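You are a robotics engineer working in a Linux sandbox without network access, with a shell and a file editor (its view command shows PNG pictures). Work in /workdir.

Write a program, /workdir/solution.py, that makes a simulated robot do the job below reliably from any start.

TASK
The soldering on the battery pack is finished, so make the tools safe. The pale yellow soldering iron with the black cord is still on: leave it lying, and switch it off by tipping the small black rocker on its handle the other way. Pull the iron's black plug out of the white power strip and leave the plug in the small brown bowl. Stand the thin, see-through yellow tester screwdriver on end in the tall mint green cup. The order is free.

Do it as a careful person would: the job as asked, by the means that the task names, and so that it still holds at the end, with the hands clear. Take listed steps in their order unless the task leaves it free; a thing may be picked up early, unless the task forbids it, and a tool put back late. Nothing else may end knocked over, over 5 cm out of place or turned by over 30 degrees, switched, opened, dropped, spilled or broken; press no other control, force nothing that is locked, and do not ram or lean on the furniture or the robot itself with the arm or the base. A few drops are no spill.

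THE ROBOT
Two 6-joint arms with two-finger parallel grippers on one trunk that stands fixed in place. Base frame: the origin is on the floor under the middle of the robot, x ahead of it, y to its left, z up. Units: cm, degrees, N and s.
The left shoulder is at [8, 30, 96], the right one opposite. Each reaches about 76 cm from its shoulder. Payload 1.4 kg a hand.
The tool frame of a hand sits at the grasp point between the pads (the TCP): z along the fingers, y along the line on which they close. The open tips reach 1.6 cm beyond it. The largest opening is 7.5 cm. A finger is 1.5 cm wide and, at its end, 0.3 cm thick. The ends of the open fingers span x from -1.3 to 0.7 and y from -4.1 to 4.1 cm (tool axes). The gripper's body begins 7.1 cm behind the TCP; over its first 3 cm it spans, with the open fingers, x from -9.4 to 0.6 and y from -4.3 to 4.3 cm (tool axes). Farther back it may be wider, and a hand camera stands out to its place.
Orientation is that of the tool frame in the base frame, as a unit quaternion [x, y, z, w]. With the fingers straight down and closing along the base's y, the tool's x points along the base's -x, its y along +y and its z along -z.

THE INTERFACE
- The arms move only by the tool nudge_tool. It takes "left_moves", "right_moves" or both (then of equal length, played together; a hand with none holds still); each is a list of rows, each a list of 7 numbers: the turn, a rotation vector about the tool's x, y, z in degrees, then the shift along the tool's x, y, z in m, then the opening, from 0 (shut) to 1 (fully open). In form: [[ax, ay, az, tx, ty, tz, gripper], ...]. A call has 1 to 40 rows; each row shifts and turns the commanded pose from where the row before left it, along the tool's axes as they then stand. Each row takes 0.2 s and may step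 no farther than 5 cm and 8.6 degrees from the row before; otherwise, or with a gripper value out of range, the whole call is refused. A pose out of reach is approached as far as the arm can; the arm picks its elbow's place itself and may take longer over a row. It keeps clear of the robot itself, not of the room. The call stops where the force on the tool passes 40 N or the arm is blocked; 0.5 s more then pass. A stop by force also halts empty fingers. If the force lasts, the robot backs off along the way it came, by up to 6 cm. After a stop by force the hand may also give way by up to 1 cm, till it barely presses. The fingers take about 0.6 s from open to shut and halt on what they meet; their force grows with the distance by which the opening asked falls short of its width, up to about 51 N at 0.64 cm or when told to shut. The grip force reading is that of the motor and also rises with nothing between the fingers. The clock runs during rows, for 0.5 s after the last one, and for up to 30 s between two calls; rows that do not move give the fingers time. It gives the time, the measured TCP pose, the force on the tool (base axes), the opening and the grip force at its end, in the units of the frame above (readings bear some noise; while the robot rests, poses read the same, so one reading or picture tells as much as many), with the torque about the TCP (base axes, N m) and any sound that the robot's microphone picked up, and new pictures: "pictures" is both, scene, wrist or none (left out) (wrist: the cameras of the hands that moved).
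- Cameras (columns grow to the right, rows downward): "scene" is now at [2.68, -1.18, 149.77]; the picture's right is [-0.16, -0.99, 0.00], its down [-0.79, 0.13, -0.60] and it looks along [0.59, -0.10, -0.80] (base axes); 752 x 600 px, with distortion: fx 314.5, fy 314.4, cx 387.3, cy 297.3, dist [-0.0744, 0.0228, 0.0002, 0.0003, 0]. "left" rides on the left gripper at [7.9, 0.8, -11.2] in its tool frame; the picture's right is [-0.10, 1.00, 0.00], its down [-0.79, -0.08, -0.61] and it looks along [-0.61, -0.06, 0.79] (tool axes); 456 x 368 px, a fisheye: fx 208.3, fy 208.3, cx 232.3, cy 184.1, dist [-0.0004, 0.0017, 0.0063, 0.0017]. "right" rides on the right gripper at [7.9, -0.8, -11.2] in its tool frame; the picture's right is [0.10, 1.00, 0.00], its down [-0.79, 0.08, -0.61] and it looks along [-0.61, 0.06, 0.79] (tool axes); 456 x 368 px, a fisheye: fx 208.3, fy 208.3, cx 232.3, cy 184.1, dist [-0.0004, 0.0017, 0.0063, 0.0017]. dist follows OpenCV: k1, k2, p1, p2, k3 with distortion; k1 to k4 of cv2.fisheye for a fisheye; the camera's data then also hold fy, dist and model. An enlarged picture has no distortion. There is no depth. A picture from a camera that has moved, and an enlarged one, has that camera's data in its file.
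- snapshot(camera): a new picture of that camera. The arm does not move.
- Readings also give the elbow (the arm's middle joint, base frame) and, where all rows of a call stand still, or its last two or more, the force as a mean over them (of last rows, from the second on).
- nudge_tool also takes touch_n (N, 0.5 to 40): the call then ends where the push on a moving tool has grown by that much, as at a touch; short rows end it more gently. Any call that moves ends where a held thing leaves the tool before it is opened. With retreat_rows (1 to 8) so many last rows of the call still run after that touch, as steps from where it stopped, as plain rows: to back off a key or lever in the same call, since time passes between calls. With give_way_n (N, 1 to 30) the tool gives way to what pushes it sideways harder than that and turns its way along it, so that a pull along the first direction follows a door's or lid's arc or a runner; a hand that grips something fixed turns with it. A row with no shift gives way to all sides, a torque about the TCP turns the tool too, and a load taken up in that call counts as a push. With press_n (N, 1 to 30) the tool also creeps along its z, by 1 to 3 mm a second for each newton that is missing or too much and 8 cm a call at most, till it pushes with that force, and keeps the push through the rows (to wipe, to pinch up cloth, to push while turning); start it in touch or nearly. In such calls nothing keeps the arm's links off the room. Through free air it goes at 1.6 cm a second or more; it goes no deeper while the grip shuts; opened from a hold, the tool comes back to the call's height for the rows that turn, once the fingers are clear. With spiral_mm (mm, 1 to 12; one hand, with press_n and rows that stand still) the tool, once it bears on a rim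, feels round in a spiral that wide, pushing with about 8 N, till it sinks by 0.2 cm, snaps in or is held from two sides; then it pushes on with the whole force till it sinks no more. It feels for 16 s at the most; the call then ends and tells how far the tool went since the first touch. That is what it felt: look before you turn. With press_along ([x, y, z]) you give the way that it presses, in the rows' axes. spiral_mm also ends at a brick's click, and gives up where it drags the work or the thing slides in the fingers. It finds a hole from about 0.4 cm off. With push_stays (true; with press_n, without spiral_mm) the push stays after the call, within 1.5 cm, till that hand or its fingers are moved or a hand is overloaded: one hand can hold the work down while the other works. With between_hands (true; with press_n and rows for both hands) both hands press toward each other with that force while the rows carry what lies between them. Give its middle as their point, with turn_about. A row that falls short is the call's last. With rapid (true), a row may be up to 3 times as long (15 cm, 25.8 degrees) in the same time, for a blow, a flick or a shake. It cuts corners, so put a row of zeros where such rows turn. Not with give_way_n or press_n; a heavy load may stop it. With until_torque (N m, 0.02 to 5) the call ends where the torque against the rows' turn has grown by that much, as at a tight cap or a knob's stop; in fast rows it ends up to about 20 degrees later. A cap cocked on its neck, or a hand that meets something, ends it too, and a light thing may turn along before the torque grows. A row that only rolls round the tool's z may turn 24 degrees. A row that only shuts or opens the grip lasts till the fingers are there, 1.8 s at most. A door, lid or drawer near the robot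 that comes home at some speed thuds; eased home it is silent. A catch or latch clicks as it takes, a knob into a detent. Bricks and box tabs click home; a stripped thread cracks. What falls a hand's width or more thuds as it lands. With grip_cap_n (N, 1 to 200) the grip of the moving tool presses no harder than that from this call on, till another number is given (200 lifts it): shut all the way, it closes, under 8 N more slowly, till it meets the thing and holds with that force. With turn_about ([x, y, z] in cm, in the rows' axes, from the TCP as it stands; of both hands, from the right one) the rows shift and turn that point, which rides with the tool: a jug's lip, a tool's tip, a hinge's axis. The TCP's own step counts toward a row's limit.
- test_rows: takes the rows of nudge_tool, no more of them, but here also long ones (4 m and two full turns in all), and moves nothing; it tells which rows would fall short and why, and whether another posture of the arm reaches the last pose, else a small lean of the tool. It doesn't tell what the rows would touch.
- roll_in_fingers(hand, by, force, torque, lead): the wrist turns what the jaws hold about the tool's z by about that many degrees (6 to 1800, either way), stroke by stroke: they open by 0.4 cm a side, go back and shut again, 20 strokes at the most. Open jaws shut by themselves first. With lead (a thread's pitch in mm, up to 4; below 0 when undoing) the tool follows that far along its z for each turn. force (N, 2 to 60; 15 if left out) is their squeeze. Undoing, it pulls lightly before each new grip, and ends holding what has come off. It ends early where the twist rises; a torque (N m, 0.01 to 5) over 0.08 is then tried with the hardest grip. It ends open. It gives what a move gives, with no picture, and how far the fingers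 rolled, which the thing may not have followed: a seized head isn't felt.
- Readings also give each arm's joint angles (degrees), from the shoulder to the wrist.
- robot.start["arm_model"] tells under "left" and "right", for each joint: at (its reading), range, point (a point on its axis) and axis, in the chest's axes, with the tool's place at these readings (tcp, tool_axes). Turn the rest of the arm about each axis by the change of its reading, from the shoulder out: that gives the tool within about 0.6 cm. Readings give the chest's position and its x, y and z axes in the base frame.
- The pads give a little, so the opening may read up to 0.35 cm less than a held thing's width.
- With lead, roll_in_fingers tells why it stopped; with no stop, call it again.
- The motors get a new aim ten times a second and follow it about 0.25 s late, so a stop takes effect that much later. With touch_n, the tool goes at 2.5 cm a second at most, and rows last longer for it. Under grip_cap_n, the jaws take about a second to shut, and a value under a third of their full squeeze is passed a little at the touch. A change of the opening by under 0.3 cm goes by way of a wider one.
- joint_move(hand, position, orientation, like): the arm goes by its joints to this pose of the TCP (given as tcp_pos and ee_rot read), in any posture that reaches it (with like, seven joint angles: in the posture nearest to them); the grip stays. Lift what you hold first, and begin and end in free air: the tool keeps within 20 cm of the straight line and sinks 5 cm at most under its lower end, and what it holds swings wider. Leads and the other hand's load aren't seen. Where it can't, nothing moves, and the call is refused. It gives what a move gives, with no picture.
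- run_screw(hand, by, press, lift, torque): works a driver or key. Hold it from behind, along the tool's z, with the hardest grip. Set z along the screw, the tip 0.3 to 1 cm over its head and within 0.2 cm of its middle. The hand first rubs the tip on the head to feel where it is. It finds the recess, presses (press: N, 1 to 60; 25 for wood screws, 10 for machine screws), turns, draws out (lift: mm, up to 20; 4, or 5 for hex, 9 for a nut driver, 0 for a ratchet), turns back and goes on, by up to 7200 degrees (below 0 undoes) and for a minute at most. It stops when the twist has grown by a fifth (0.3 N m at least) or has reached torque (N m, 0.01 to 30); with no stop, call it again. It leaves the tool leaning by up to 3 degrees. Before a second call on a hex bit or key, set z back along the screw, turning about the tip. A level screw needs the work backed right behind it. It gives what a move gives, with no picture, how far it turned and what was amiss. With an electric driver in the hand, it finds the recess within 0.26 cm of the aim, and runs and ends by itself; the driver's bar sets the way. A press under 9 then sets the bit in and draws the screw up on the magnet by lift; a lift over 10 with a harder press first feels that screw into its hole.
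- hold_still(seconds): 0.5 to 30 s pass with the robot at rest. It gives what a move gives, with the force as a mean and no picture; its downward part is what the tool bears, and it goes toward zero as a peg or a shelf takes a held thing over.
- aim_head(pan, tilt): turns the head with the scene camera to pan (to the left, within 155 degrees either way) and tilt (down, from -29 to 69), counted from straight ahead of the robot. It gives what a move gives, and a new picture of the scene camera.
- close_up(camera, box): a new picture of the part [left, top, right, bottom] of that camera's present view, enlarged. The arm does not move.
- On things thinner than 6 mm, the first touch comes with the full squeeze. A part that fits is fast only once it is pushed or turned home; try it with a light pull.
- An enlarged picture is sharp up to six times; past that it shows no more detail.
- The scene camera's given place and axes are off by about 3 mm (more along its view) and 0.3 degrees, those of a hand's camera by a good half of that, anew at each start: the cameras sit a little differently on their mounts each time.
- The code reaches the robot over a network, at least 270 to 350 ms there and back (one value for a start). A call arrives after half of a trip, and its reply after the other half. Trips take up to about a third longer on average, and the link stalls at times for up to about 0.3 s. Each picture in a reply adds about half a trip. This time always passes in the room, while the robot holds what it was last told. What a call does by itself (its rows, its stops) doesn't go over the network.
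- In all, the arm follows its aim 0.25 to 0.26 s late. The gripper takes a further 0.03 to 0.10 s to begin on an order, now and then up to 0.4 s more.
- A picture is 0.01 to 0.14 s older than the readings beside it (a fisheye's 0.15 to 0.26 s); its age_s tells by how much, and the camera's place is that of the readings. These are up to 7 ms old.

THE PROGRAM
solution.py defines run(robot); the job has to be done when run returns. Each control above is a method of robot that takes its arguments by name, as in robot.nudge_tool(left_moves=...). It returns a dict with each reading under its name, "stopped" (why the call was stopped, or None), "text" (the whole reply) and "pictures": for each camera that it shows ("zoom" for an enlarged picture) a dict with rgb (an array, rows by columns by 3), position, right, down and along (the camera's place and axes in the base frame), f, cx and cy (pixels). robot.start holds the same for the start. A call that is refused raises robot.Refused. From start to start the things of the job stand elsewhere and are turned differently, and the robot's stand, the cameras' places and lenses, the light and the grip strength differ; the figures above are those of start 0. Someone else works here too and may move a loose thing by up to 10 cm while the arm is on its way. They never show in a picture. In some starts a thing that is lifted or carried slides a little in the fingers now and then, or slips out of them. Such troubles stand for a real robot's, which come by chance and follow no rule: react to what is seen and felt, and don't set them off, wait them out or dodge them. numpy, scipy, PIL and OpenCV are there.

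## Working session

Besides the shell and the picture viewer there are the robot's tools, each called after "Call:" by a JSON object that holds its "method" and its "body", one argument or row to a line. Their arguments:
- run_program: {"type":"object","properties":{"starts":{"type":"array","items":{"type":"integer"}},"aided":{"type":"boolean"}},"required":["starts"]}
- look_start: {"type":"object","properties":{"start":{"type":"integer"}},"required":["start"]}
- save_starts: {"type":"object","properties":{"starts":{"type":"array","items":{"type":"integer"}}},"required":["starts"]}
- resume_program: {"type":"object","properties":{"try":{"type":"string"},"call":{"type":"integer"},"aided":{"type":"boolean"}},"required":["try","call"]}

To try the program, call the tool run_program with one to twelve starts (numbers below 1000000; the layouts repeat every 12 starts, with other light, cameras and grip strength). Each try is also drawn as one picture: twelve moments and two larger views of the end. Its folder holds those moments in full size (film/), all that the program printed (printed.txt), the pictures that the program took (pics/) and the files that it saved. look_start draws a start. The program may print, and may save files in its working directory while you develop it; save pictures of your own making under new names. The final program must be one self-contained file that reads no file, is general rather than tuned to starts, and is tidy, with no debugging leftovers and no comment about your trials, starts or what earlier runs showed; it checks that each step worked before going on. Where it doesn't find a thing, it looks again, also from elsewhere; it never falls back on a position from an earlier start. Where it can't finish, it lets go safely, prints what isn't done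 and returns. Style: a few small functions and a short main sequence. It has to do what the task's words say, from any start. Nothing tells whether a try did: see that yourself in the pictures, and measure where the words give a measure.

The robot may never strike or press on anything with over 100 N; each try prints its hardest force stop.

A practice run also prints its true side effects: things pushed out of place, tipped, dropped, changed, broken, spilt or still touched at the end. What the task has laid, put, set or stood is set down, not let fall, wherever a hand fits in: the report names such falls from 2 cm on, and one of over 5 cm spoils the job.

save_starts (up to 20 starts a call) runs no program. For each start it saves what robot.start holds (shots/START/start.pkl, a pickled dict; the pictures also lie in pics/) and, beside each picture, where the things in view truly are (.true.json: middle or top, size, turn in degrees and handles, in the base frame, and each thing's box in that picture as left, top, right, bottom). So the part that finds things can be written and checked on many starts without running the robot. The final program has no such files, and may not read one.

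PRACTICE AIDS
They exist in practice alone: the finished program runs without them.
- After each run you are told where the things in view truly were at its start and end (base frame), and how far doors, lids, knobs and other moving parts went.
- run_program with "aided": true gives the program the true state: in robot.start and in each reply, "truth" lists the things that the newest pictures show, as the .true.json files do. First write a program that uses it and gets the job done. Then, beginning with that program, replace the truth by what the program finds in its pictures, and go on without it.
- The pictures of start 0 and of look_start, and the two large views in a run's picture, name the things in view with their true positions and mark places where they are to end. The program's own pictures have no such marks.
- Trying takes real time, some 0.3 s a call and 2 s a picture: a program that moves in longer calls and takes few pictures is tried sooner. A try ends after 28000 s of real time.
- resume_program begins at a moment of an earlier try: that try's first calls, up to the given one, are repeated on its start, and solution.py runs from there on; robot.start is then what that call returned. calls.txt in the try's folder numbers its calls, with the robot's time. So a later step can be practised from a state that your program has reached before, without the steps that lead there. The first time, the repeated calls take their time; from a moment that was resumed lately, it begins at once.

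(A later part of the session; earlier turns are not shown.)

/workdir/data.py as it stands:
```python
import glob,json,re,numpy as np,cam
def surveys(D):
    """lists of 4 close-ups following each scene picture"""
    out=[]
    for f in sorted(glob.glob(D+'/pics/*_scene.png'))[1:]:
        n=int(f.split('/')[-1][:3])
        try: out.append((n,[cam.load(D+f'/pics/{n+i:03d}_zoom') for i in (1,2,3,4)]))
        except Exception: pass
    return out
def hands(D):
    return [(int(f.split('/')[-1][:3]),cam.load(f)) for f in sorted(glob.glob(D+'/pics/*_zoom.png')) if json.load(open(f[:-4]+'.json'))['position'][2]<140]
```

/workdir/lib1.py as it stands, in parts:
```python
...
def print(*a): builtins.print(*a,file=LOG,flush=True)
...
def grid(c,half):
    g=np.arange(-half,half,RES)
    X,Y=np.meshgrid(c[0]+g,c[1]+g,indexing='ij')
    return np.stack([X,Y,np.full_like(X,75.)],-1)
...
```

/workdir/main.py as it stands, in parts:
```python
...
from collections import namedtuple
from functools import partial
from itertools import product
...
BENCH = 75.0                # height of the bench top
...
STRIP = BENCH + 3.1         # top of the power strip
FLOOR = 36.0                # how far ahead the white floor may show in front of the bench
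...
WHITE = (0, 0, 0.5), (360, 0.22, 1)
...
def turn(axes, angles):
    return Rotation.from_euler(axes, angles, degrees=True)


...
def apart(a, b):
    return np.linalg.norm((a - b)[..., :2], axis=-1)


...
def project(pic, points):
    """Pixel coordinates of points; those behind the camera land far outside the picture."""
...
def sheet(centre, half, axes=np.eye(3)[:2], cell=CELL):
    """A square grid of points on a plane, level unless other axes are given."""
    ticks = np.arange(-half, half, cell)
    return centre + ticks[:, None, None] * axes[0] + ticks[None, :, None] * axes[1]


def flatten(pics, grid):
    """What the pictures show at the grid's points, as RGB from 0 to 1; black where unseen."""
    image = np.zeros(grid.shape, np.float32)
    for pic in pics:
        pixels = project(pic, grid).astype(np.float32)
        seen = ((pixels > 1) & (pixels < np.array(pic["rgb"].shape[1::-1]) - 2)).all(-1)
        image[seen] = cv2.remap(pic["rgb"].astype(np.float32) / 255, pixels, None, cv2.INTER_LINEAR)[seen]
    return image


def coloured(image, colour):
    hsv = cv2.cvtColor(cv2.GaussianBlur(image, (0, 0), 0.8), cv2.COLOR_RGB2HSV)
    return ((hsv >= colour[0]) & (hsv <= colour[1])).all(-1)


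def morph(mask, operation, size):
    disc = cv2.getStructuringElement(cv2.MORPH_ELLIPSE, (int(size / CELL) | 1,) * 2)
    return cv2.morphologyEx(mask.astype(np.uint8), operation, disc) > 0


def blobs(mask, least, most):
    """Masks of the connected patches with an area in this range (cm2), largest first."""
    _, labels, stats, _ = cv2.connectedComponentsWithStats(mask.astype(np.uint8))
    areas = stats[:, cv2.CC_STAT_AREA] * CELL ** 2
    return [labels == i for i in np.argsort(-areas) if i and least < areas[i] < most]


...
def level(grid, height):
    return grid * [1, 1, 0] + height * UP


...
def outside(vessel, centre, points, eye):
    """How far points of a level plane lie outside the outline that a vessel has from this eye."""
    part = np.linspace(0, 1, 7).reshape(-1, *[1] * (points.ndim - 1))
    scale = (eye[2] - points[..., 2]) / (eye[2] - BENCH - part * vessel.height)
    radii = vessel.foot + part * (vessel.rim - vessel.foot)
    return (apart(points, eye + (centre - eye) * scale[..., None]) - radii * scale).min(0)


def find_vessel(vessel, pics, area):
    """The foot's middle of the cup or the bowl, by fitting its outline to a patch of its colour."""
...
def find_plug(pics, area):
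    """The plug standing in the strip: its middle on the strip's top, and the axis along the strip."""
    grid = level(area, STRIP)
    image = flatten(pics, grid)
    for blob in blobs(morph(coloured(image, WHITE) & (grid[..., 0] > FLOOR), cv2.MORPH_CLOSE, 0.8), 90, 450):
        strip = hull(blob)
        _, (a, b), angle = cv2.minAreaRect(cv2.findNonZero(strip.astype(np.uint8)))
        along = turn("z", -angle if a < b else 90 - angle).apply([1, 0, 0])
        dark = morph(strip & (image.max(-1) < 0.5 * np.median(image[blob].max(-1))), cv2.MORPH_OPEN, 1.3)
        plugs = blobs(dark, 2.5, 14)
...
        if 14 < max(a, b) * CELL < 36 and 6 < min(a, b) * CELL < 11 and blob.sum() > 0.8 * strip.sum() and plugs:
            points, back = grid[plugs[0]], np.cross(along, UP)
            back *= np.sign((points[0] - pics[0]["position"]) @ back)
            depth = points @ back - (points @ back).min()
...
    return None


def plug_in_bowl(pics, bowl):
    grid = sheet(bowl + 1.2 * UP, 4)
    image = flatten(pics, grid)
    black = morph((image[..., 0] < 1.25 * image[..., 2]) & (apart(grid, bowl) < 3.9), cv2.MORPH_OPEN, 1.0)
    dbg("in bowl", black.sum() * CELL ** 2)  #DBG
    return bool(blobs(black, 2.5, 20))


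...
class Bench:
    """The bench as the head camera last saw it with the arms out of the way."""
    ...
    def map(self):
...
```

View /workdir/pics/a.png

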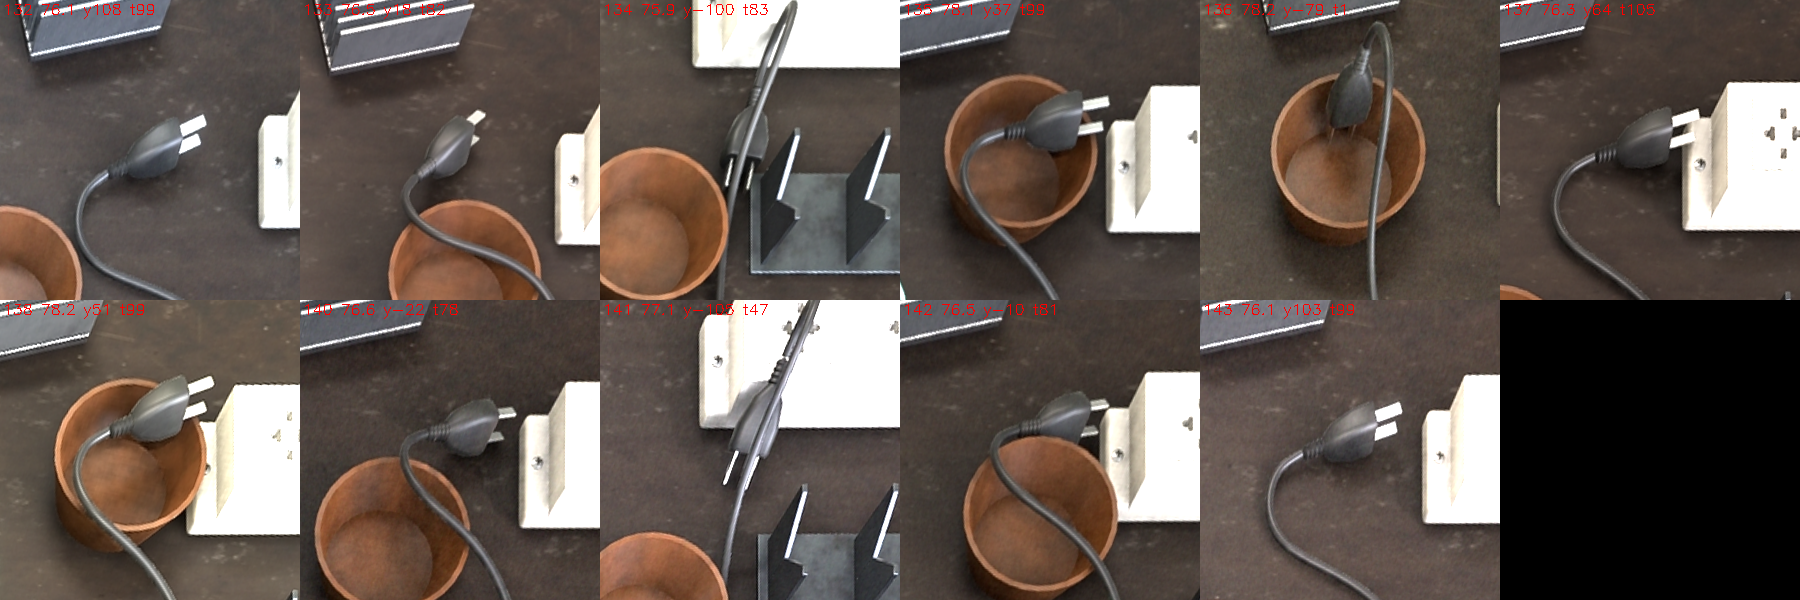

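```bash
cd /workdir; ls -la runs/014_start138; cat runs/014_start138/printed.txt; grep -c . runs/014_start138/log.txt; cat > t.py <<'E'
import data,cv2,numpy as np,re,glob,time,resource
from main import *
import main
main.dbg=print; main.dbgimg=lambda *a:None
S=data.surveys('runs/014_start138')
b=Bench(None); b.area=sheet(turn("z",-12).apply([58,0,BENCH]),50); b.pics=S[-1][1]; t=time.time(); b.map(); print(time.time()-t)
c=find_vessel(BOWL,b.pics,b.area); print(plug_in_bowl(b.pics,c))
print(resource.getrusage(0).ru_maxrss/1e3)
S=data.surveys('runs/014_start139')
im=flatten(S[0][1],level(b.area,STRIP)); m=coloured(im,WHITE)
cv2.imwrite('pics/a.png',(np.hstack([im[::-1,::-1,::-1],np.dstack([m[::-1,::-1]]*3)])[::2,::2]*255).astype(np.uint8))
E
python3 t.py; free -m; cat /sys/fs/cgroup/memory.max /sys/fs/cgroup/memory.events 2>/dev/null
```

```text
total 1452
drwxr-xr-x  4 agent agent    4096 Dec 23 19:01 .
drwxr-xr-x 41 agent agent    4096 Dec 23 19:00 ..
-rw-r--r--  1 agent agent     613 Jan  1  1970 calls.txt
drwxr-xr-x  2 agent agent    4096 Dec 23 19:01 film
-rw-r--r--  1 agent agent 1309165 Jan  1  1970 film.png
-rw-r--r--  1 agent agent    3057 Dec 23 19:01 log.txt
drwxr-xr-x  2 agent agent    4096 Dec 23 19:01 pics
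-rw-r--r--  1 agent agent      18 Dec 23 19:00 printed.txt
-rw-r--r--  1 agent agent  102209 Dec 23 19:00 room_1.jpg
-rw-r--r--  1 agent agent   41300 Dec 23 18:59 solution.py
unplug: test slip
57
vessel 9.2 [[0.93, 61.43, -22.14]]
vessel 2.7 [[0.95, 73.96, -35.97]]
3.460327386856079
vessel 2.7 [[0.95, 73.96, -35.97]]
in bowl 2.1376
False
1145.284
               total        used        free      shared  buff/cache   available
Mem:            3984         424        3345          13         436        3560
Swap:              0           0           0
```

View /workdir/pics/a.png

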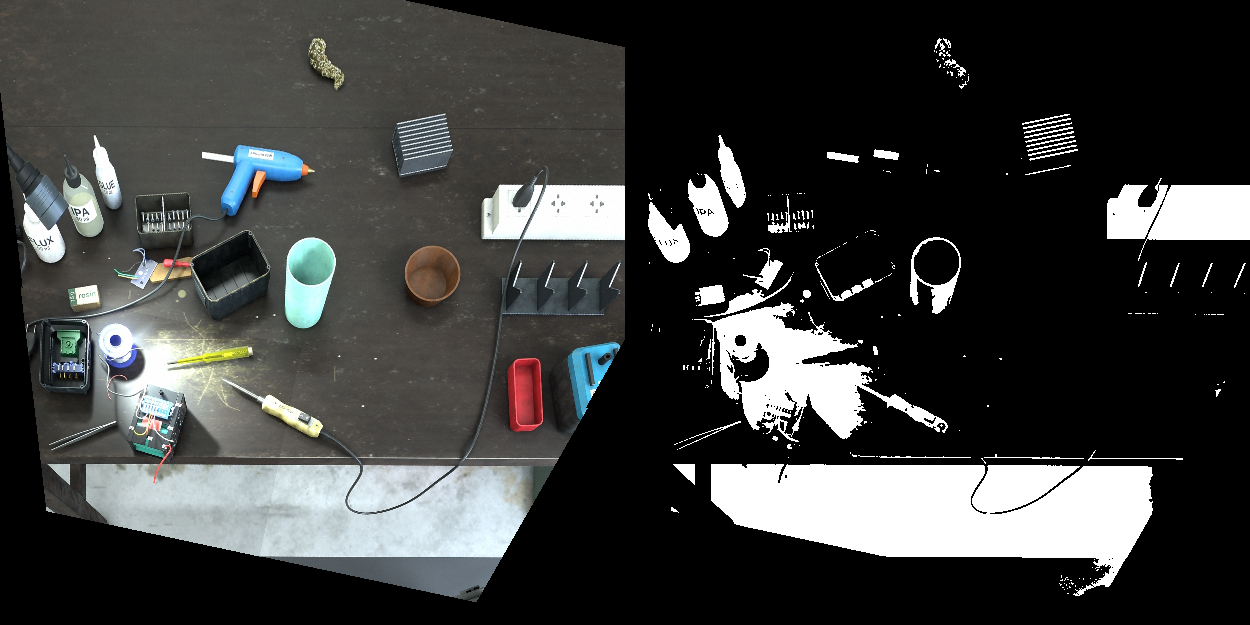

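```bash
cd /workdir; python3 - <<'E'
s=open('main.py').read()
def rep(a,b,n=1):
    global s
    assert s.count(a)>=1,a
    s=s.replace(a,b)
rep('''    for pic in pics:
        pixels = project(pic, grid).astype(np.float32)
        seen = ((pixels > 1) & (pixels < np.array(pic["rgb"].shape[1::-1]) - 2)).all(-1)
        image[seen] = cv2.remap(pic["rgb"].astype(np.float32) / 255, pixels, None, cv2.INTER_LINEAR)[seen]
''','''    for pic in pics:
        pixels = np.stack([project(pic, row) for row in grid], dtype=np.float32)
        seen = cv2.inRange(pixels, (1, 1), (pic["rgb"].shape[1] - 2, pic["rgb"].shape[0] - 2))
        cv2.copyTo(cv2.remap(pic["rgb"].astype(np.float32) / 255, pixels, None, cv2.INTER_LINEAR), seen, image)
''')
rep('''    """How far points of a level plane lie outside the outline that a vessel has from this eye."""
    part = np.linspace(0, 1, 7).reshape(-1, *[1] * (points.ndim - 1))
    scale = (eye[2] - points[..., 2]) / (eye[2] - BENCH - part * vessel.height)
    radii = vessel.foot + part * (vessel.rim - vessel.foot)
    return (apart(points, eye + (centre - eye) * scale[..., None]) - radii * scale).min(0)
''','''    """How far points of a level plane lie outside the outline that a vessel has from this eye."""
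    scales = (eye[2] - points.flat[2]) / (eye[2] - BENCH - np.linspace(0, vessel.height, 7))
    circles = zip(eye + scales[:, None] * (centre - eye), scales * np.linspace(vessel.foot, vessel.rim, 7))
    return reduce(np.minimum, (apart(points, middle) - radius for middle, radius in circles))
''')
rep('from functools import partial','from functools import partial, reduce')
rep('''    return np.linalg.norm((a - b)[..., :2], axis=-1)''','''    return np.hypot(a[..., 0] - b[..., 0], a[..., 1] - b[..., 1])''')
rep('''    for blob in blobs(morph(coloured(image, WHITE) & (grid[..., 0] > FLOOR), cv2.MORPH_CLOSE, 0.8), 90, 450):''','''    for blob in blobs(morph(morph(coloured(image, WHITE), cv2.MORPH_OPEN, 0.7), cv2.MORPH_CLOSE, 0.8), 90, 450):''')
rep('''blob.sum() > 0.8 * strip.sum() and plugs''','''grid[strip][:, 0].min() > FLOOR and plugs''')
open('main.py','w').write(s)
E
cat > t.py <<'E'
import data,cv2,numpy as np,re,glob,time,resource
from main import *
import main
main.dbg=main.dbgimg=lambda *a:None
S=data.surveys('runs/014_start138')
b=Bench(None); b.area=sheet(turn("z",-12).apply([58,0,BENCH]),50); b.pics=S[-1][1]; t=time.time(); b.map(); print(time.time()-t,b.vessels.values())
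print(find_plug(data.surveys('runs/014_start139')[0][1],b.area))
print(resource.getrusage(0).ru_maxrss/1e3)
ims=[]
for s in (132,133,134,135,136,137,138,140,141,142,143):
    D=f'runs/014_start{s}'
    S=data.surveys(D)
    t=np.array(re.findall(r'TRUE plug \((.*?)\)',open(D+'/log.txt').read())[-1].split(','),float)
    g=sheet(np.r_[t[:2],76],12)
    a,c=[np.log(cv2.GaussianBlur(flatten(S[k][1],g),(0,0),2)+.01) for k in (0,1)]
    d=c-a; d-=np.median(d,(0,1))
    ch=d[...,0]-d[...,2]
    im=np.vstack([np.clip(128+ch*500,0,255)[::-1,::-1],np.clip(128+d[...,1]*200,0,255)[::-1,::-1]]).astype(np.uint8)
    ims.append(im[::2,::2])
cv2.imwrite('pics/a.png',np.hstack(ims))
E
python3 t.py
```

```text
1.6293754577636719 dict_values([array([ 61.42899341, -22.14221999,  75.        ]), array([ 73.95989661, -35.96969821,  75.        ])])
Thing(pos=array([ 74.37663415, -45.30870532,  78.1       ]), axis=array([0.00826418, 0.99996585, 0.        ]))
312.684
```

View /workdir/pics/a.png

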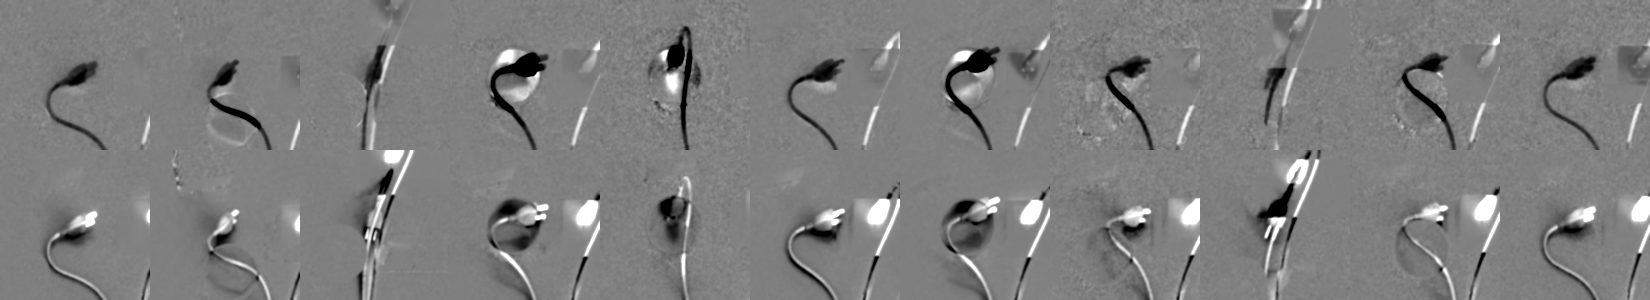

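```bash
cd /workdir && ls && cat build.sh && cat dbg.py && wc -l main.py
```

```text
__pycache__
build.sh
cam.py
data.py
dbg.py
kin.py
lg.sh
lib0.py
lib1.py
log.txt
main.py
main_v1.py
main_v2.py
mont.py
pics
reg.py
runs
shots
solution.py
start0
study.py
t.py
w.py
#!/bin/bash
# dev build: debug helpers appended; "final": debug lines stripped
cd /workdir
if [ "$1" = final ]; then grep -v '#DBG' main.py > solution.py; else (cat main.py dbg.py; echo "_SKIP='$SKIP'; _SLIP='$SLIP'.split(); _MAXTRY=${MAXTRY:-9}") > solution.py; fi
python3 -m py_compile solution.py
_LOG = open("log.txt", "w")
_N = [0]
np.set_printoptions(precision=2, suppress=True, linewidth=250, legacy="1.25")
def dbg(*a):
    print(*[round(float(v), 2) if isinstance(v, (float, np.floating)) else v for v in a], file=_LOG, flush=True)
def dbgimg(name, im):
    _N[0] += 1
    cv2.imwrite(f"{name}_{_N[0]}.jpg", np.clip(im[..., ::-1] * 255, 0, 255).astype(np.uint8))
def dbgmove(arm, n):
    r = arm.reply
    extra = [l for l in r["text"].split("\n") if not l.startswith(("left_", "right_", "chest", "head", "clock", "right joints", "left joints"))]
    dbg("  mv", r["clock"], arm.side[0], n, arm.pos, "F", np.array(r[arm.side + "_force"]), "w", arm.width, r["stopped"] or "", *extra)
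def dbgpic(arm, box):
    arm.robot.close_up(camera=arm.side, box=box)
def dbgscene(arm, p):
    arm.bench.look_at(p)
import warnings; warnings.filterwarnings("ignore", message="Gimbal")
class dbgwrap:
    NAMES = {"iron plug": "plug", "brown scrap bowl": "bowl", "neon mains tester": "tester", "mint pen cup": "cup", "soldering iron": "iron"}
    def __init__(s, robot):
        s.r, s.start, s.Refused, s.n, s.last = robot, robot.start, robot.Refused, 0, {}
        s.note(robot.start)
    def note(s, reply):
        for t in reply.get("truth") or []:
            if t["name"] in s.NAMES:
                v = (*t["centre"], t.get("yaw", 0), t.get("tilt", 0))
                o = s.last.get(t["name"])
                if o is None or np.abs((np.array(v) - o) / [1, 1, 1, 10, 10]).max() > 0.25:
                    s.last[t["name"]] = v
                    dbg("    TRUE", s.NAMES[t["name"]], v, t.get("foot_top_z"))
    def __getattr__(s, name):
        def call(**k):
            s.n += 1
            reply = getattr(s.r, name)(**k)
            if name != "nudge_tool":
                s.note(reply)
            if name == "close_up" and k["camera"] != "scene":
                dbg("  pic call", s.n)
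            return reply
        return call
def dbgslip(place, arm, goal, what):
    if what in _SLIP:
        _SLIP.remove(what)
        rng = np.random.default_rng(int(1000 * abs(sum(place.bench.robot.start["right_tcp_pos"]))))
        part = rng.uniform(0, 0.9)
        if what == "plug":
            arm.line(level(arm.pos + part * (goal - arm.pos), arm.pos[2]))
        else:
            pos, rot, cost = cup_options(arm, arm.held, goal)
            pos, rot = best(arm, pos, rot, 13, 3, cost)
            a = arm.joints(pos + 13 * UP, rot)[0][0]
            arm.swing(arm.angles + part * (a - arm.angles))
        arm.grip(4)
        arm.line(arm.pos - arm.rot.apply(3 * UP))
        raise Setback("test slip")
792 main.py
```

```bash
cd /workdir && sed -n 1,430p main.py
```

```text
"""Make the soldering tools safe: iron off, its plug in the bowl, the tester in the cup.

Things are found by colour and shape in the head camera's pictures. The hands' readings are
corrected by matching the bench's grain between the head camera and the hand cameras.
Lengths are in cm and angles in degrees, in the base frame unless said otherwise.
"""
from collections import namedtuple
from functools import partial, reduce
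from itertools import product

import cv2
import numpy as np
from scipy.optimize import least_squares, minimize
from scipy.spatial.transform import Rotation

UP = np.array([0.0, 0.0, 1.0])
BENCH = 75.0                # height of the bench top
CLUTTER = 4.7               # height of the things that lie about on it
ROCKER = BENCH + 2.45       # middle of the rocker on the lying iron
STRIP = BENCH + 3.1         # top of the power strip
FLOOR = 36.0                # how far ahead the white floor may show in front of the bench
CELL = 0.08                 # size of a pixel in the flattened views

# Colours as (hue, saturation, value) from and to.
MINT = (135, 0.14, 0.25), (190, 0.6, 1)
BROWN = (8, 0.37, 0.12), (34, 0.9, 0.75)
YELLOW = (49, 0.5, 0.25), (72, 1, 1)
DULL_YELLOW = (46, 0.3, 0.2), (75, 1, 1)
PALE_YELLOW = (34, 0.17, 0.45), (68, 0.65, 1)
WHITE = (0, 0, 0.5), (360, 0.22, 1)

Vessel = namedtuple("Vessel", "colour foot rim height hover")
CUP = Vessel(MINT, 3.3, 3.65, 9.2, 13)
BOWL = Vessel(BROWN, 3.5, 4.5, 2.7, 8)
Thing = namedtuple("Thing", "pos axis")
Rod = namedtuple("Rod", "foot axis length")     # a held thing in the tool frame; its axis points to its foot
TESTER, PLUG = 14.8, 5.7                        # lengths
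CAP, BLADE = 0.7, 2.2                           # the tester's metal ends
OVERHANG = 2.9                                  # of the tester behind the fingers

# The arm: upper arm, forearm, wrist link, and the wrist's centre in the tool frame.
UPPER, FORE, LINK, WRIST = 26.4, 25.24, 7.4, np.array([-4.4, 0, -16.65])
JOINT_LOW = np.array([-120, -88, 0, -74.2, -88, -118])
JOINT_HIGH = np.array([120, 118, 161, 101.8, 88, 118])
FOLDED = np.array([5, 75, 85, 0])
USUAL_ERROR = np.array([0.7, 0.7, 0.4, 3, 3, 3])    # of the readings: shift and turn
# Points on the hand's outside in the tool frame: the shut fingers, then body, motor and camera.
FINGERS = np.array([[x, side * y, z] for side in (-1, 1) for x, y, z in
                    [(0.55, 0.3, 1.6), (-0.6, 0.3, 1.6), (-1.4, 0.4, 0.9), (-2.3, 0.5, 0), (-3.4, 0.7, -1.1),
                     (-4.5, 1, -2.2), (-5.6, 1.4, -3.3), (0.6, 0.6, 0), (0.6, 1.2, -2), (0.6, 2, -4)]])
BODY = np.array([*product((-9.6, -7, -4.4, -2, 0.6), (-4.5, -2.2, 0, 2.2, 4.5), (-6.6, -9.5)),
                 *product((-7.5, -4.4, -1.3), (-3, 0, 3), (-12, -16, -20)),
                 *product((1.5, 3.5, 5.5), (0,), (-11.8,)),
                 *product((6.8, 9.8), (-1.9, 0, 1.9), (-11.8,)),
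                 *product((8.3,), (-1.9, 0, 1.9), (-10.3, -13.3))])


class Setback(Exception):
    """This go at a step has failed; the step is begun afresh."""


def need(value, otherwise):
    if value is None or value is False or value is np.False_:
        raise Setback(otherwise)
    return value


def turn(axes, angles):
    return Rotation.from_euler(axes, angles, degrees=True)


def heading(vector):
    return np.degrees(np.arctan2(vector[1], vector[0]))


def apart(a, b):
    return np.hypot(a[..., 0] - b[..., 0], a[..., 1] - b[..., 1])


def choices(*ranges):
    return np.array(list(product(*ranges)), float).T


# ---------------------------------------------------------------- pictures

def project(pic, points):
    """Pixel coordinates of points; those behind the camera land far outside the picture."""
    x, y, z = np.moveaxis((points - pic["position"]) @ np.array([pic["right"], pic["down"], pic["along"]]).T, -1, 0)
    radius = np.hypot(x, y) + 1e-9
    out = np.arctan2(radius, z) if pic.get("model") == "fisheye" else radius / np.maximum(z, radius / 5)
    k = pic.get("dist", [])[:4 if pic.get("model") == "fisheye" else 2]
    scale = pic["f"] * out / radius * (1 + sum(c * out ** (2 * i + 2) for i, c in enumerate(k)))
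    return np.stack([x * scale + pic["cx"], y * scale + pic["cy"]], -1)


def sheet(centre, half, axes=np.eye(3)[:2], cell=CELL):
    """A square grid of points on a plane, level unless other axes are given."""
    ticks = np.arange(-half, half, cell)
    return centre + ticks[:, None, None] * axes[0] + ticks[None, :, None] * axes[1]


def flatten(pics, grid):
    """What the pictures show at the grid's points, as RGB from 0 to 1; black where unseen."""
    image = np.zeros(grid.shape, np.float32)
    for pic in pics:
        pixels = np.stack([project(pic, row) for row in grid], dtype=np.float32)
        seen = cv2.inRange(pixels, (1, 1), (pic["rgb"].shape[1] - 2, pic["rgb"].shape[0] - 2))
        cv2.copyTo(cv2.remap(pic["rgb"].astype(np.float32) / 255, pixels, None, cv2.INTER_LINEAR), seen, image)
    return image


def coloured(image, colour):
    hsv = cv2.cvtColor(cv2.GaussianBlur(image, (0, 0), 0.8), cv2.COLOR_RGB2HSV)
    return ((hsv >= colour[0]) & (hsv <= colour[1])).all(-1)


def morph(mask, operation, size):
    disc = cv2.getStructuringElement(cv2.MORPH_ELLIPSE, (int(size / CELL) | 1,) * 2)
    return cv2.morphologyEx(mask.astype(np.uint8), operation, disc) > 0


def blobs(mask, least, most):
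    """Masks of the connected patches with an area in this range (cm2), largest first."""
    _, labels, stats, _ = cv2.connectedComponentsWithStats(mask.astype(np.uint8))
    areas = stats[:, cv2.CC_STAT_AREA] * CELL ** 2
    return [labels == i for i in np.argsort(-areas) if i and least < areas[i] < most]


def hull(mask):
    outline = cv2.convexHull(cv2.findNonZero(mask.astype(np.uint8)))
    return cv2.fillConvexPoly(np.zeros(mask.shape, np.uint8), outline, 1) > 0


def extent(points):
    """Middle, long axis, length and mean width of a flat patch of grid points."""
    mean = points.mean(0)
    axis = np.linalg.svd(points - mean, full_matrices=False)[2][0]
    low, high = np.percentile((points - mean) @ axis, [0.2, 99.8])
    return mean + axis * (low + high) / 2, axis, high - low, len(points) * CELL ** 2 / (high - low)


def level(grid, height):
    return grid * [1, 1, 0] + height * UP


# ---------------------------------------------------------------- finding things

def outside(vessel, centre, points, eye):
    """How far points of a level plane lie outside the outline that a vessel has from this eye."""
    scales = (eye[2] - points.flat[2]) / (eye[2] - BENCH - np.linspace(0, vessel.height, 7))
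    circles = zip(eye + scales[:, None] * (centre - eye), scales * np.linspace(vessel.foot, vessel.rim, 7))
    return reduce(np.minimum, (apart(points, middle) - radius for middle, radius in circles))


def find_vessel(vessel, pics, area):
    """The foot's middle of the cup or the bowl, by fitting its outline to a patch of its colour."""
    def cover(xy, points):
        return np.clip(0.5 - outside(vessel, np.r_[xy, BENCH], points, pics[0]["position"]) / 0.3, 0, 1).sum()

    grid, fits = level(area, BENCH + vessel.height), []
    for blob in blobs(morph(coloured(flatten(pics, grid), vessel.colour), cv2.MORPH_CLOSE, 1.3), 20, 200):
        points = grid[::2, ::2][hull(blob)[::2, ::2]]
        first = points.mean(0)[:2] + [[0, 0], [2, 0], [0, 2]]
        fit = minimize(lambda xy: -cover(xy, points), first[0], method="Nelder-Mead", options={"initial_simplex": first})
        whole = cover(fit.x, sheet(np.r_[fit.x, BENCH + vessel.height], 14)[::2, ::2])
        fits.append((-fit.fun / (whole + len(points) + fit.fun), *fit.x))
    dbg("vessel", vessel.height, np.round(sorted(fits)[::-1][:3], 2).tolist())  #DBG
    return np.r_[max(fits)[1:], BENCH] if fits and max(fits)[0] > 0.8 else None


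def find_tester(pics, area):
    """The lying tester: its middle, and its axis from the handle to the tip."""
    grid = level(area, BENCH + 0.65)
    for blob in blobs(morph(coloured(flatten(pics, grid), YELLOW), cv2.MORPH_CLOSE, 0.6), 5, 22):
        middle, axis, length, width = extent(grid[blob])
        dbg("tester?", middle, axis, length, width)  #DBG
        if 9.5 < length < 14 and width < 1.6:
            axis = axis * np.sign((middle - grid[blob].mean(0)) @ axis)
            return Thing(middle + axis * (TESTER / 2 - CAP - length / 2), axis)
    return None


def find_rocker(pics, area):
    """The rocker on the iron's handle: its middle, and its axis toward the 'off' end by the cord."""
    grid, patch = level(area, ROCKER), sheet(np.zeros(3), 1.24)
    image = flatten(pics, grid)
    for blob in blobs(morph(coloured(image, PALE_YELLOW), cv2.MORPH_OPEN, 0.3), 11, 30):
        handle = hull(blob)
        middle, axis, length, width = extent(grid[handle])
        dark = handle * np.clip(2.8 - 3.3 * image.max(-1) / np.median(image[blob].max(-1)), 0, 1)
        shape = (abs(patch @ axis) < 0.95) & (abs(patch @ np.cross(axis, UP)) < 0.6)
        share = cv2.filter2D(dark, -1, shape / shape.sum())
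        rocker = grid[share >= 0.93 * share.max()].mean(0)
        dbg("iron?", middle, axis, length, width, share.max(), blob.sum() / handle.sum(), apart(rocker, middle))  #DBG
        if 8 < length < 11.5 and 1.8 < width < 3.4 and share.max() > 0.6 and 1 < apart(rocker, middle) < 3.2:
            return Thing(rocker, axis * np.sign((rocker - middle) @ axis))
    return None


def read_rocker(pics, rocker):
    """Where the rocker's O mark is and whether that end is down, from the tilt that puts I and O in line."""
    y, x = np.mgrid[-14:15, -31:32] * 0.025
    marks = (abs(np.hypot(x - 0.47, y) - 0.17) < 0.06) | (abs(x + 0.47) < 0.25) & (abs(y) < 0.06)
    marks, fits = cv2.GaussianBlur(marks.astype(np.float32), (0, 0), 2), []
    for rise in (0.21, -0.21):
        grid = sheet(rocker.pos + 0.2 * UP, 1.6, [np.cross(rocker.axis, UP), rocker.axis + rise * UP], 0.025)
        _, score, _, (j, i) = cv2.minMaxLoc(cv2.matchTemplate(flatten(pics, grid).mean(-1), marks, cv2.TM_CCOEFF_NORMED))
        fits.append((score, rise < 0, *grid[i + 14, j + 50]))
    dbg("marks", np.round(fits, 2).tolist())  #DBG
    need(max(fits)[0] > 0.5, "the rocker's marks are not to be seen")
    return np.array(max(fits)[2:]), max(fits)[1]


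def find_plug(pics, area):
    """The plug standing in the strip: its middle on the strip's top, and the axis along the strip."""
    grid = level(area, STRIP)
    image = flatten(pics, grid)
    for blob in blobs(morph(morph(coloured(image, WHITE), cv2.MORPH_OPEN, 0.7), cv2.MORPH_CLOSE, 0.8), 90, 450):
        strip = hull(blob)
        _, (a, b), angle = cv2.minAreaRect(cv2.findNonZero(strip.astype(np.uint8)))
        along = turn("z", -angle if a < b else 90 - angle).apply([1, 0, 0])
        dark = morph(strip & (image.max(-1) < 0.5 * np.median(image[blob].max(-1))), cv2.MORPH_OPEN, 1.3)
        plugs = blobs(dark, 2.5, 14)
        dbg("strip?", grid[strip].mean(0), along, a * CELL, b * CELL, blob.sum() / strip.sum(), [p.sum() * CELL ** 2 for p in plugs])  #DBG
        if 14 < max(a, b) * CELL < 36 and 6 < min(a, b) * CELL < 11 and grid[strip][:, 0].min() > FLOOR and plugs:
            points, back = grid[plugs[0]], np.cross(along, UP)
            back *= np.sign((points[0] - pics[0]["position"]) @ back)
            depth = points @ back - (points @ back).min()
            return Thing(points[depth < 0.6].mean(0) + 0.45 * back, along)
    return None


def plug_in_bowl(pics, bowl):
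    grid = sheet(bowl + 1.2 * UP, 4)
    image = flatten(pics, grid)
    black = morph((image[..., 0] < 1.25 * image[..., 2]) & (apart(grid, bowl) < 3.9), cv2.MORPH_OPEN, 1.0)
    dbg("in bowl", black.sum() * CELL ** 2)  #DBG
    return bool(blobs(black, 2.5, 20))


def tester_in_cup(pics, cup):
    """Whether something yellow or white stands in front of the cup's green inside."""
    grid = sheet(cup + CUP.height * UP, 4)
    image = cv2.GaussianBlur(flatten(pics, grid), (0, 0), 1)
    warm = (image[..., 0] > 0.92 * image[..., 1]) & (apart(grid, cup) < CUP.rim - 0.4)
    dbg("in cup", warm.sum() * CELL ** 2)  #DBG
    return bool(blobs(warm, 1, 14))


# ---------------------------------------------------------------- the bench

def grain(image):
    """The fine texture of a flattened view, whatever its brightness."""
    grey = np.log(image.mean(-1) + 0.03)
    return np.clip(cv2.GaussianBlur(grey, (0, 0), 1.2) - cv2.GaussianBlur(grey, (0, 0), 5), -0.08, 0.15)


def moved(pic, tcp, error):
    """A hand's picture, put right by an error of the readings: a shift, and a turn about the TCP."""
    rot = Rotation.from_rotvec(error[3:], degrees=True)
    axes = {name: rot.apply(pic[name]) for name in ("right", "down", "along")}
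    return dict(pic, position=tcp + error[:3] + rot.apply(pic["position"] - tcp), **axes)


def match_grain(image, reference, usable, search):
    """Pairs of pixels at which the two flattened views show the same grain."""
    usable = usable & morph(image.any(-1) & reference.any(-1), cv2.MORPH_ERODE, 3.5)
    image, reference, pairs, far = grain(image), grain(reference), [], 20 + search
    for i, j in product(range(far, len(image) - far, 12), repeat=2):
        if usable[i, j]:
            scores = cv2.matchTemplate(reference[i - far:i + far, j - far:j + far],
                                       image[i - 20:i + 20, j - 20:j + 20], cv2.TM_CCOEFF_NORMED)
            _, score, _, (dj, di) = cv2.minMaxLoc(scores)
            if score > 0.45 and 0 < di < 2 * search and 0 < dj < 2 * search:
                pairs.append([(i, j), (i + di - search, j + dj - search)])
    pairs = np.array(pairs)
    if len(pairs) >= 20:
        pairs = pairs[cv2.findHomography(pairs[:, 0], pairs[:, 1], cv2.RANSAC, 2)[1].ravel() > 0]
    dbg("  grain", search, len(pairs)) if search < 6 or len(pairs) < 20 else 0  #DBG
    return pairs


class Bench:
    """The bench as the head camera last saw it with the arms out of the way."""

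    def __init__(self, robot):
        self.robot, self.vessels, self.tallest = robot, {}, 7.5
        self.area = sheet(BENCH * UP, 1)
        self.room = np.zeros(self.area.shape[:2])

    def survey(self, pan):
        """Take close-ups of the bench, and map its cup, its bowl and the room between the other things."""
        self.pan, self.view = pan, self.robot.aim_head(pan=pan, tilt=52)["pictures"]["scene"]
        self.area = sheet(turn("z", pan).apply([58, 0, BENCH]), 50)
        middle = project(self.view, self.area.mean((0, 1)))
        self.pics = [self.zoom(middle + self.view["f"] * np.array(offset)) for offset in product((-0.255, 0.255), (-0.14, 0.24))]
        self.map()

    def map(self):
        image = cv2.GaussianBlur(flatten(self.pics, self.area), (0, 0), 2) + 0.01
        tone = np.log(np.dstack([image[..., 0] / image[..., 2], image[..., 1]]))
        bare = (np.abs(tone - np.median(tone[image.min(-1) > 0.02], 0)) < [0.13, 0.6]).all(-1)
        self.bare = bare = morph(morph(bare, cv2.MORPH_OPEN, 0.5), cv2.MORPH_CLOSE, 1.2)
        for vessel in (CUP, BOWL):
            centre = find_vessel(vessel, self.pics, self.area)
            if centre is not None:
                self.vessels[vessel] = centre
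                bare = bare | (outside(vessel, centre, self.area, self.pics[0]["position"]) < 1.5)
        self.room = cv2.distanceTransform(bare.astype(np.uint8), cv2.DIST_L2, 5) * CELL
        dbgimg("room", np.where(bare[..., None], image * 2, image + [0.4, 0, 0])[::-2, ::-2])  #DBG

    def cells(self, points):
        return tuple(np.clip(((points - self.area[0, 0]) / CELL).astype(int), 0, len(self.area) - 1)[..., i] for i in (0, 1))

    def zoom(self, pixel):
        half = self.view["f"] * np.array([0.26, 0.208])
        pixel = np.clip(pixel, half, self.view["rgb"].shape[1::-1] - half)
        box = [int(side) for side in (*pixel - half, *pixel + half)]
        return self.robot.close_up(camera="scene", box=box)["pictures"]["zoom"]

    def look_at(self, point):
        return self.zoom(project(self.view, point))

    def locate(self, pic, tcp, error):
        """The error of a hand's readings at which its picture agrees with the bench's grain."""
        ahead = pic["along"] * (pic["position"][2] - BENCH) / max(-pic["along"][2], 0.8)
        grid = sheet(level(pic["position"] + ahead, BENCH), 22)
        reference, usable = flatten(self.pics, grid), morph(self.bare[self.cells(grid)], cv2.MORPH_ERODE, 2)
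        for search in (40, 12, 5):
            guess = moved(pic, tcp, error)
            pairs = match_grain(flatten([guess], grid), reference, usable, search)
            if len(pairs) < 20:
                return None
            pixels, points = project(guess, grid[tuple(pairs[:, 0].T)]), grid[tuple(pairs[:, 1].T)]
            noise = pic["f"] * 0.0005 * np.sqrt(len(pairs))
            error = least_squares(lambda e: np.r_[(project(moved(pic, tcp, e), points) - pixels).ravel() / noise,
                                                  e / USUAL_ERROR], error).x
        return error if np.abs(error / USUAL_ERROR).max() < 3 else None

    def clearance(self, points, clutter):
        """Each point's gap to the bench, to the walls of the cup and the bowl, and to clutter of this height."""
        height = points[..., 2] - BENCH
        gap = np.minimum(np.maximum(self.room[self.cells(points)], height - clutter), height + 1)
        for vessel, centre in self.vessels.items():
            wall = np.interp(height, [0, vessel.height], [vessel.foot, vessel.rim])
            gap = np.minimum(gap, np.hypot(apart(points, centre) - wall, np.maximum(height - vessel.height, 0)) - 0.3)
        return gap


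# ---------------------------------------------------------------- the arms

class Arm:
    """One arm, moved by poses as they truly are: its readings plus their measured error."""

    def __init__(self, robot, side, bench):
        self.robot, self.side, self.bench, self.reply = robot, side, bench, robot.start
        self.base = np.array([6.0, 30.0 if side == "left" else -30.0, 96.0])
        self.error, self.opening, self.held, self.parked = np.zeros(6), 1.0, None, False
        self.aim = self.taken = self.pos, self.rot

    @property
    def shift_error(self):
        return self.error[:3]

    @property
    def turn_error(self):
        return Rotation.from_rotvec(self.error[3:], degrees=True)

    @property
    def pos(self):
        return self.reply[self.side + "_tcp_pos"] + self.shift_error

    @property
    def rot(self):
        return self.turn_error * Rotation.from_quat(self.reply[self.side + "_ee_rot"])

    @property
    def width(self):
        return self.reply[self.side + "_gripper_width"]

    @property
    def angles(self):
        return self.joints(self.pos, self.rot)[0][0]

    def joints(self, pos, rot):
        """Joint angles for hand poses, and how many degrees each pose keeps from the arm's limits."""
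        rot = self.turn_error.inv() * rot
        x, y, z = np.atleast_2d(pos - self.shift_error + rot.apply(WRIST) - self.base).T
        yaw = np.arctan2(y, x)
        pitch, swing, roll = (Rotation.from_euler("z", -yaw[:, None]) * rot).as_euler("YXZ").T
        out, z = np.hypot(x, y) - 2 - LINK * np.sin(pitch), z - LINK * np.cos(pitch)
        elbow = np.arccos(np.clip((out ** 2 + z ** 2 - UPPER ** 2 - FORE ** 2) / (2 * UPPER * FORE), -1, 1))
        shoulder = np.arctan2(out, z) - np.arctan2(FORE * np.sin(elbow), UPPER + FORE * np.cos(elbow))
        angles = np.degrees(np.c_[yaw, shoulder, elbow, pitch % (2 * np.pi) - shoulder - elbow, swing, roll])
        spare = np.minimum(angles - JOINT_LOW, JOINT_HIGH - angles).min(1)
        return angles, np.minimum(spare, 6 * (UPPER + FORE - np.hypot(out, z)))

    def poses(self, angles):
        pitches, links = np.radians(np.cumsum(angles[:, 1:4], 1)), [UPPER, FORE, LINK]
        wrist = np.c_[2 + np.sin(pitches) @ links, np.zeros(len(angles)), np.cos(pitches) @ links]
        yaw = turn("z", angles[:, :1])
        rot = yaw * turn("YXZ", np.c_[angles[:, 1:4].sum(1), angles[:, 4:]])
        return self.base + yaw.apply(wrist) - rot.apply(WRIST) + self.shift_error, self.turn_error * rot

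    def gap(self, points, pos, rot, clutter):
        """For each hand pose, the least clearance of these points of the tool frame."""
        return self.bench.clearance(np.einsum("nij,kj->nki", rot.as_matrix(), points) + pos[:, None], clutter).min(1)

    def rate(self, pos, rot, lift, opening):
        """How safe hand poses are, up to 2: in reach, also when lifted, and clear of everything."""
        spare = np.minimum(self.joints(pos, rot)[1], self.joints(pos + lift * UP, rot)[1]) / 4
        return np.min([spare, self.gap(BODY, pos, rot, CLUTTER), 2 * self.gap(fingers(opening), pos, rot, -9)], 0).clip(max=2)

    def send(self, steps):
        """Play rows of turns and shifts; False if the arm was stopped or fell short."""
        rows = [[*map(float, step), self.opening] for step in steps]
        for first in range(0, len(rows), 40):
            self.reply = self.robot.nudge_tool(**{self.side + "_moves": rows[first:first + 40]})
            dbgmove(self, len(rows))  #DBG
            if self.reply["stopped"] or "out of reach" in self.reply["text"]:
                self.aim = self.pos - self.shift_error, self.turn_error.inv() * self.rot
                return False
        return True

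    def follow(self, pos, rot, pace, keep):
        """Go along a dense path from the present pose, at up to `pace` cm a row.

        The soft arm trails its aim; `keep` tells how much of the aim's lead is left at the end.
        """
        pos, rot, left = pos - self.shift_error, self.turn_error.inv() * rot, np.linspace(1, keep, len(pos))[:, None]
```

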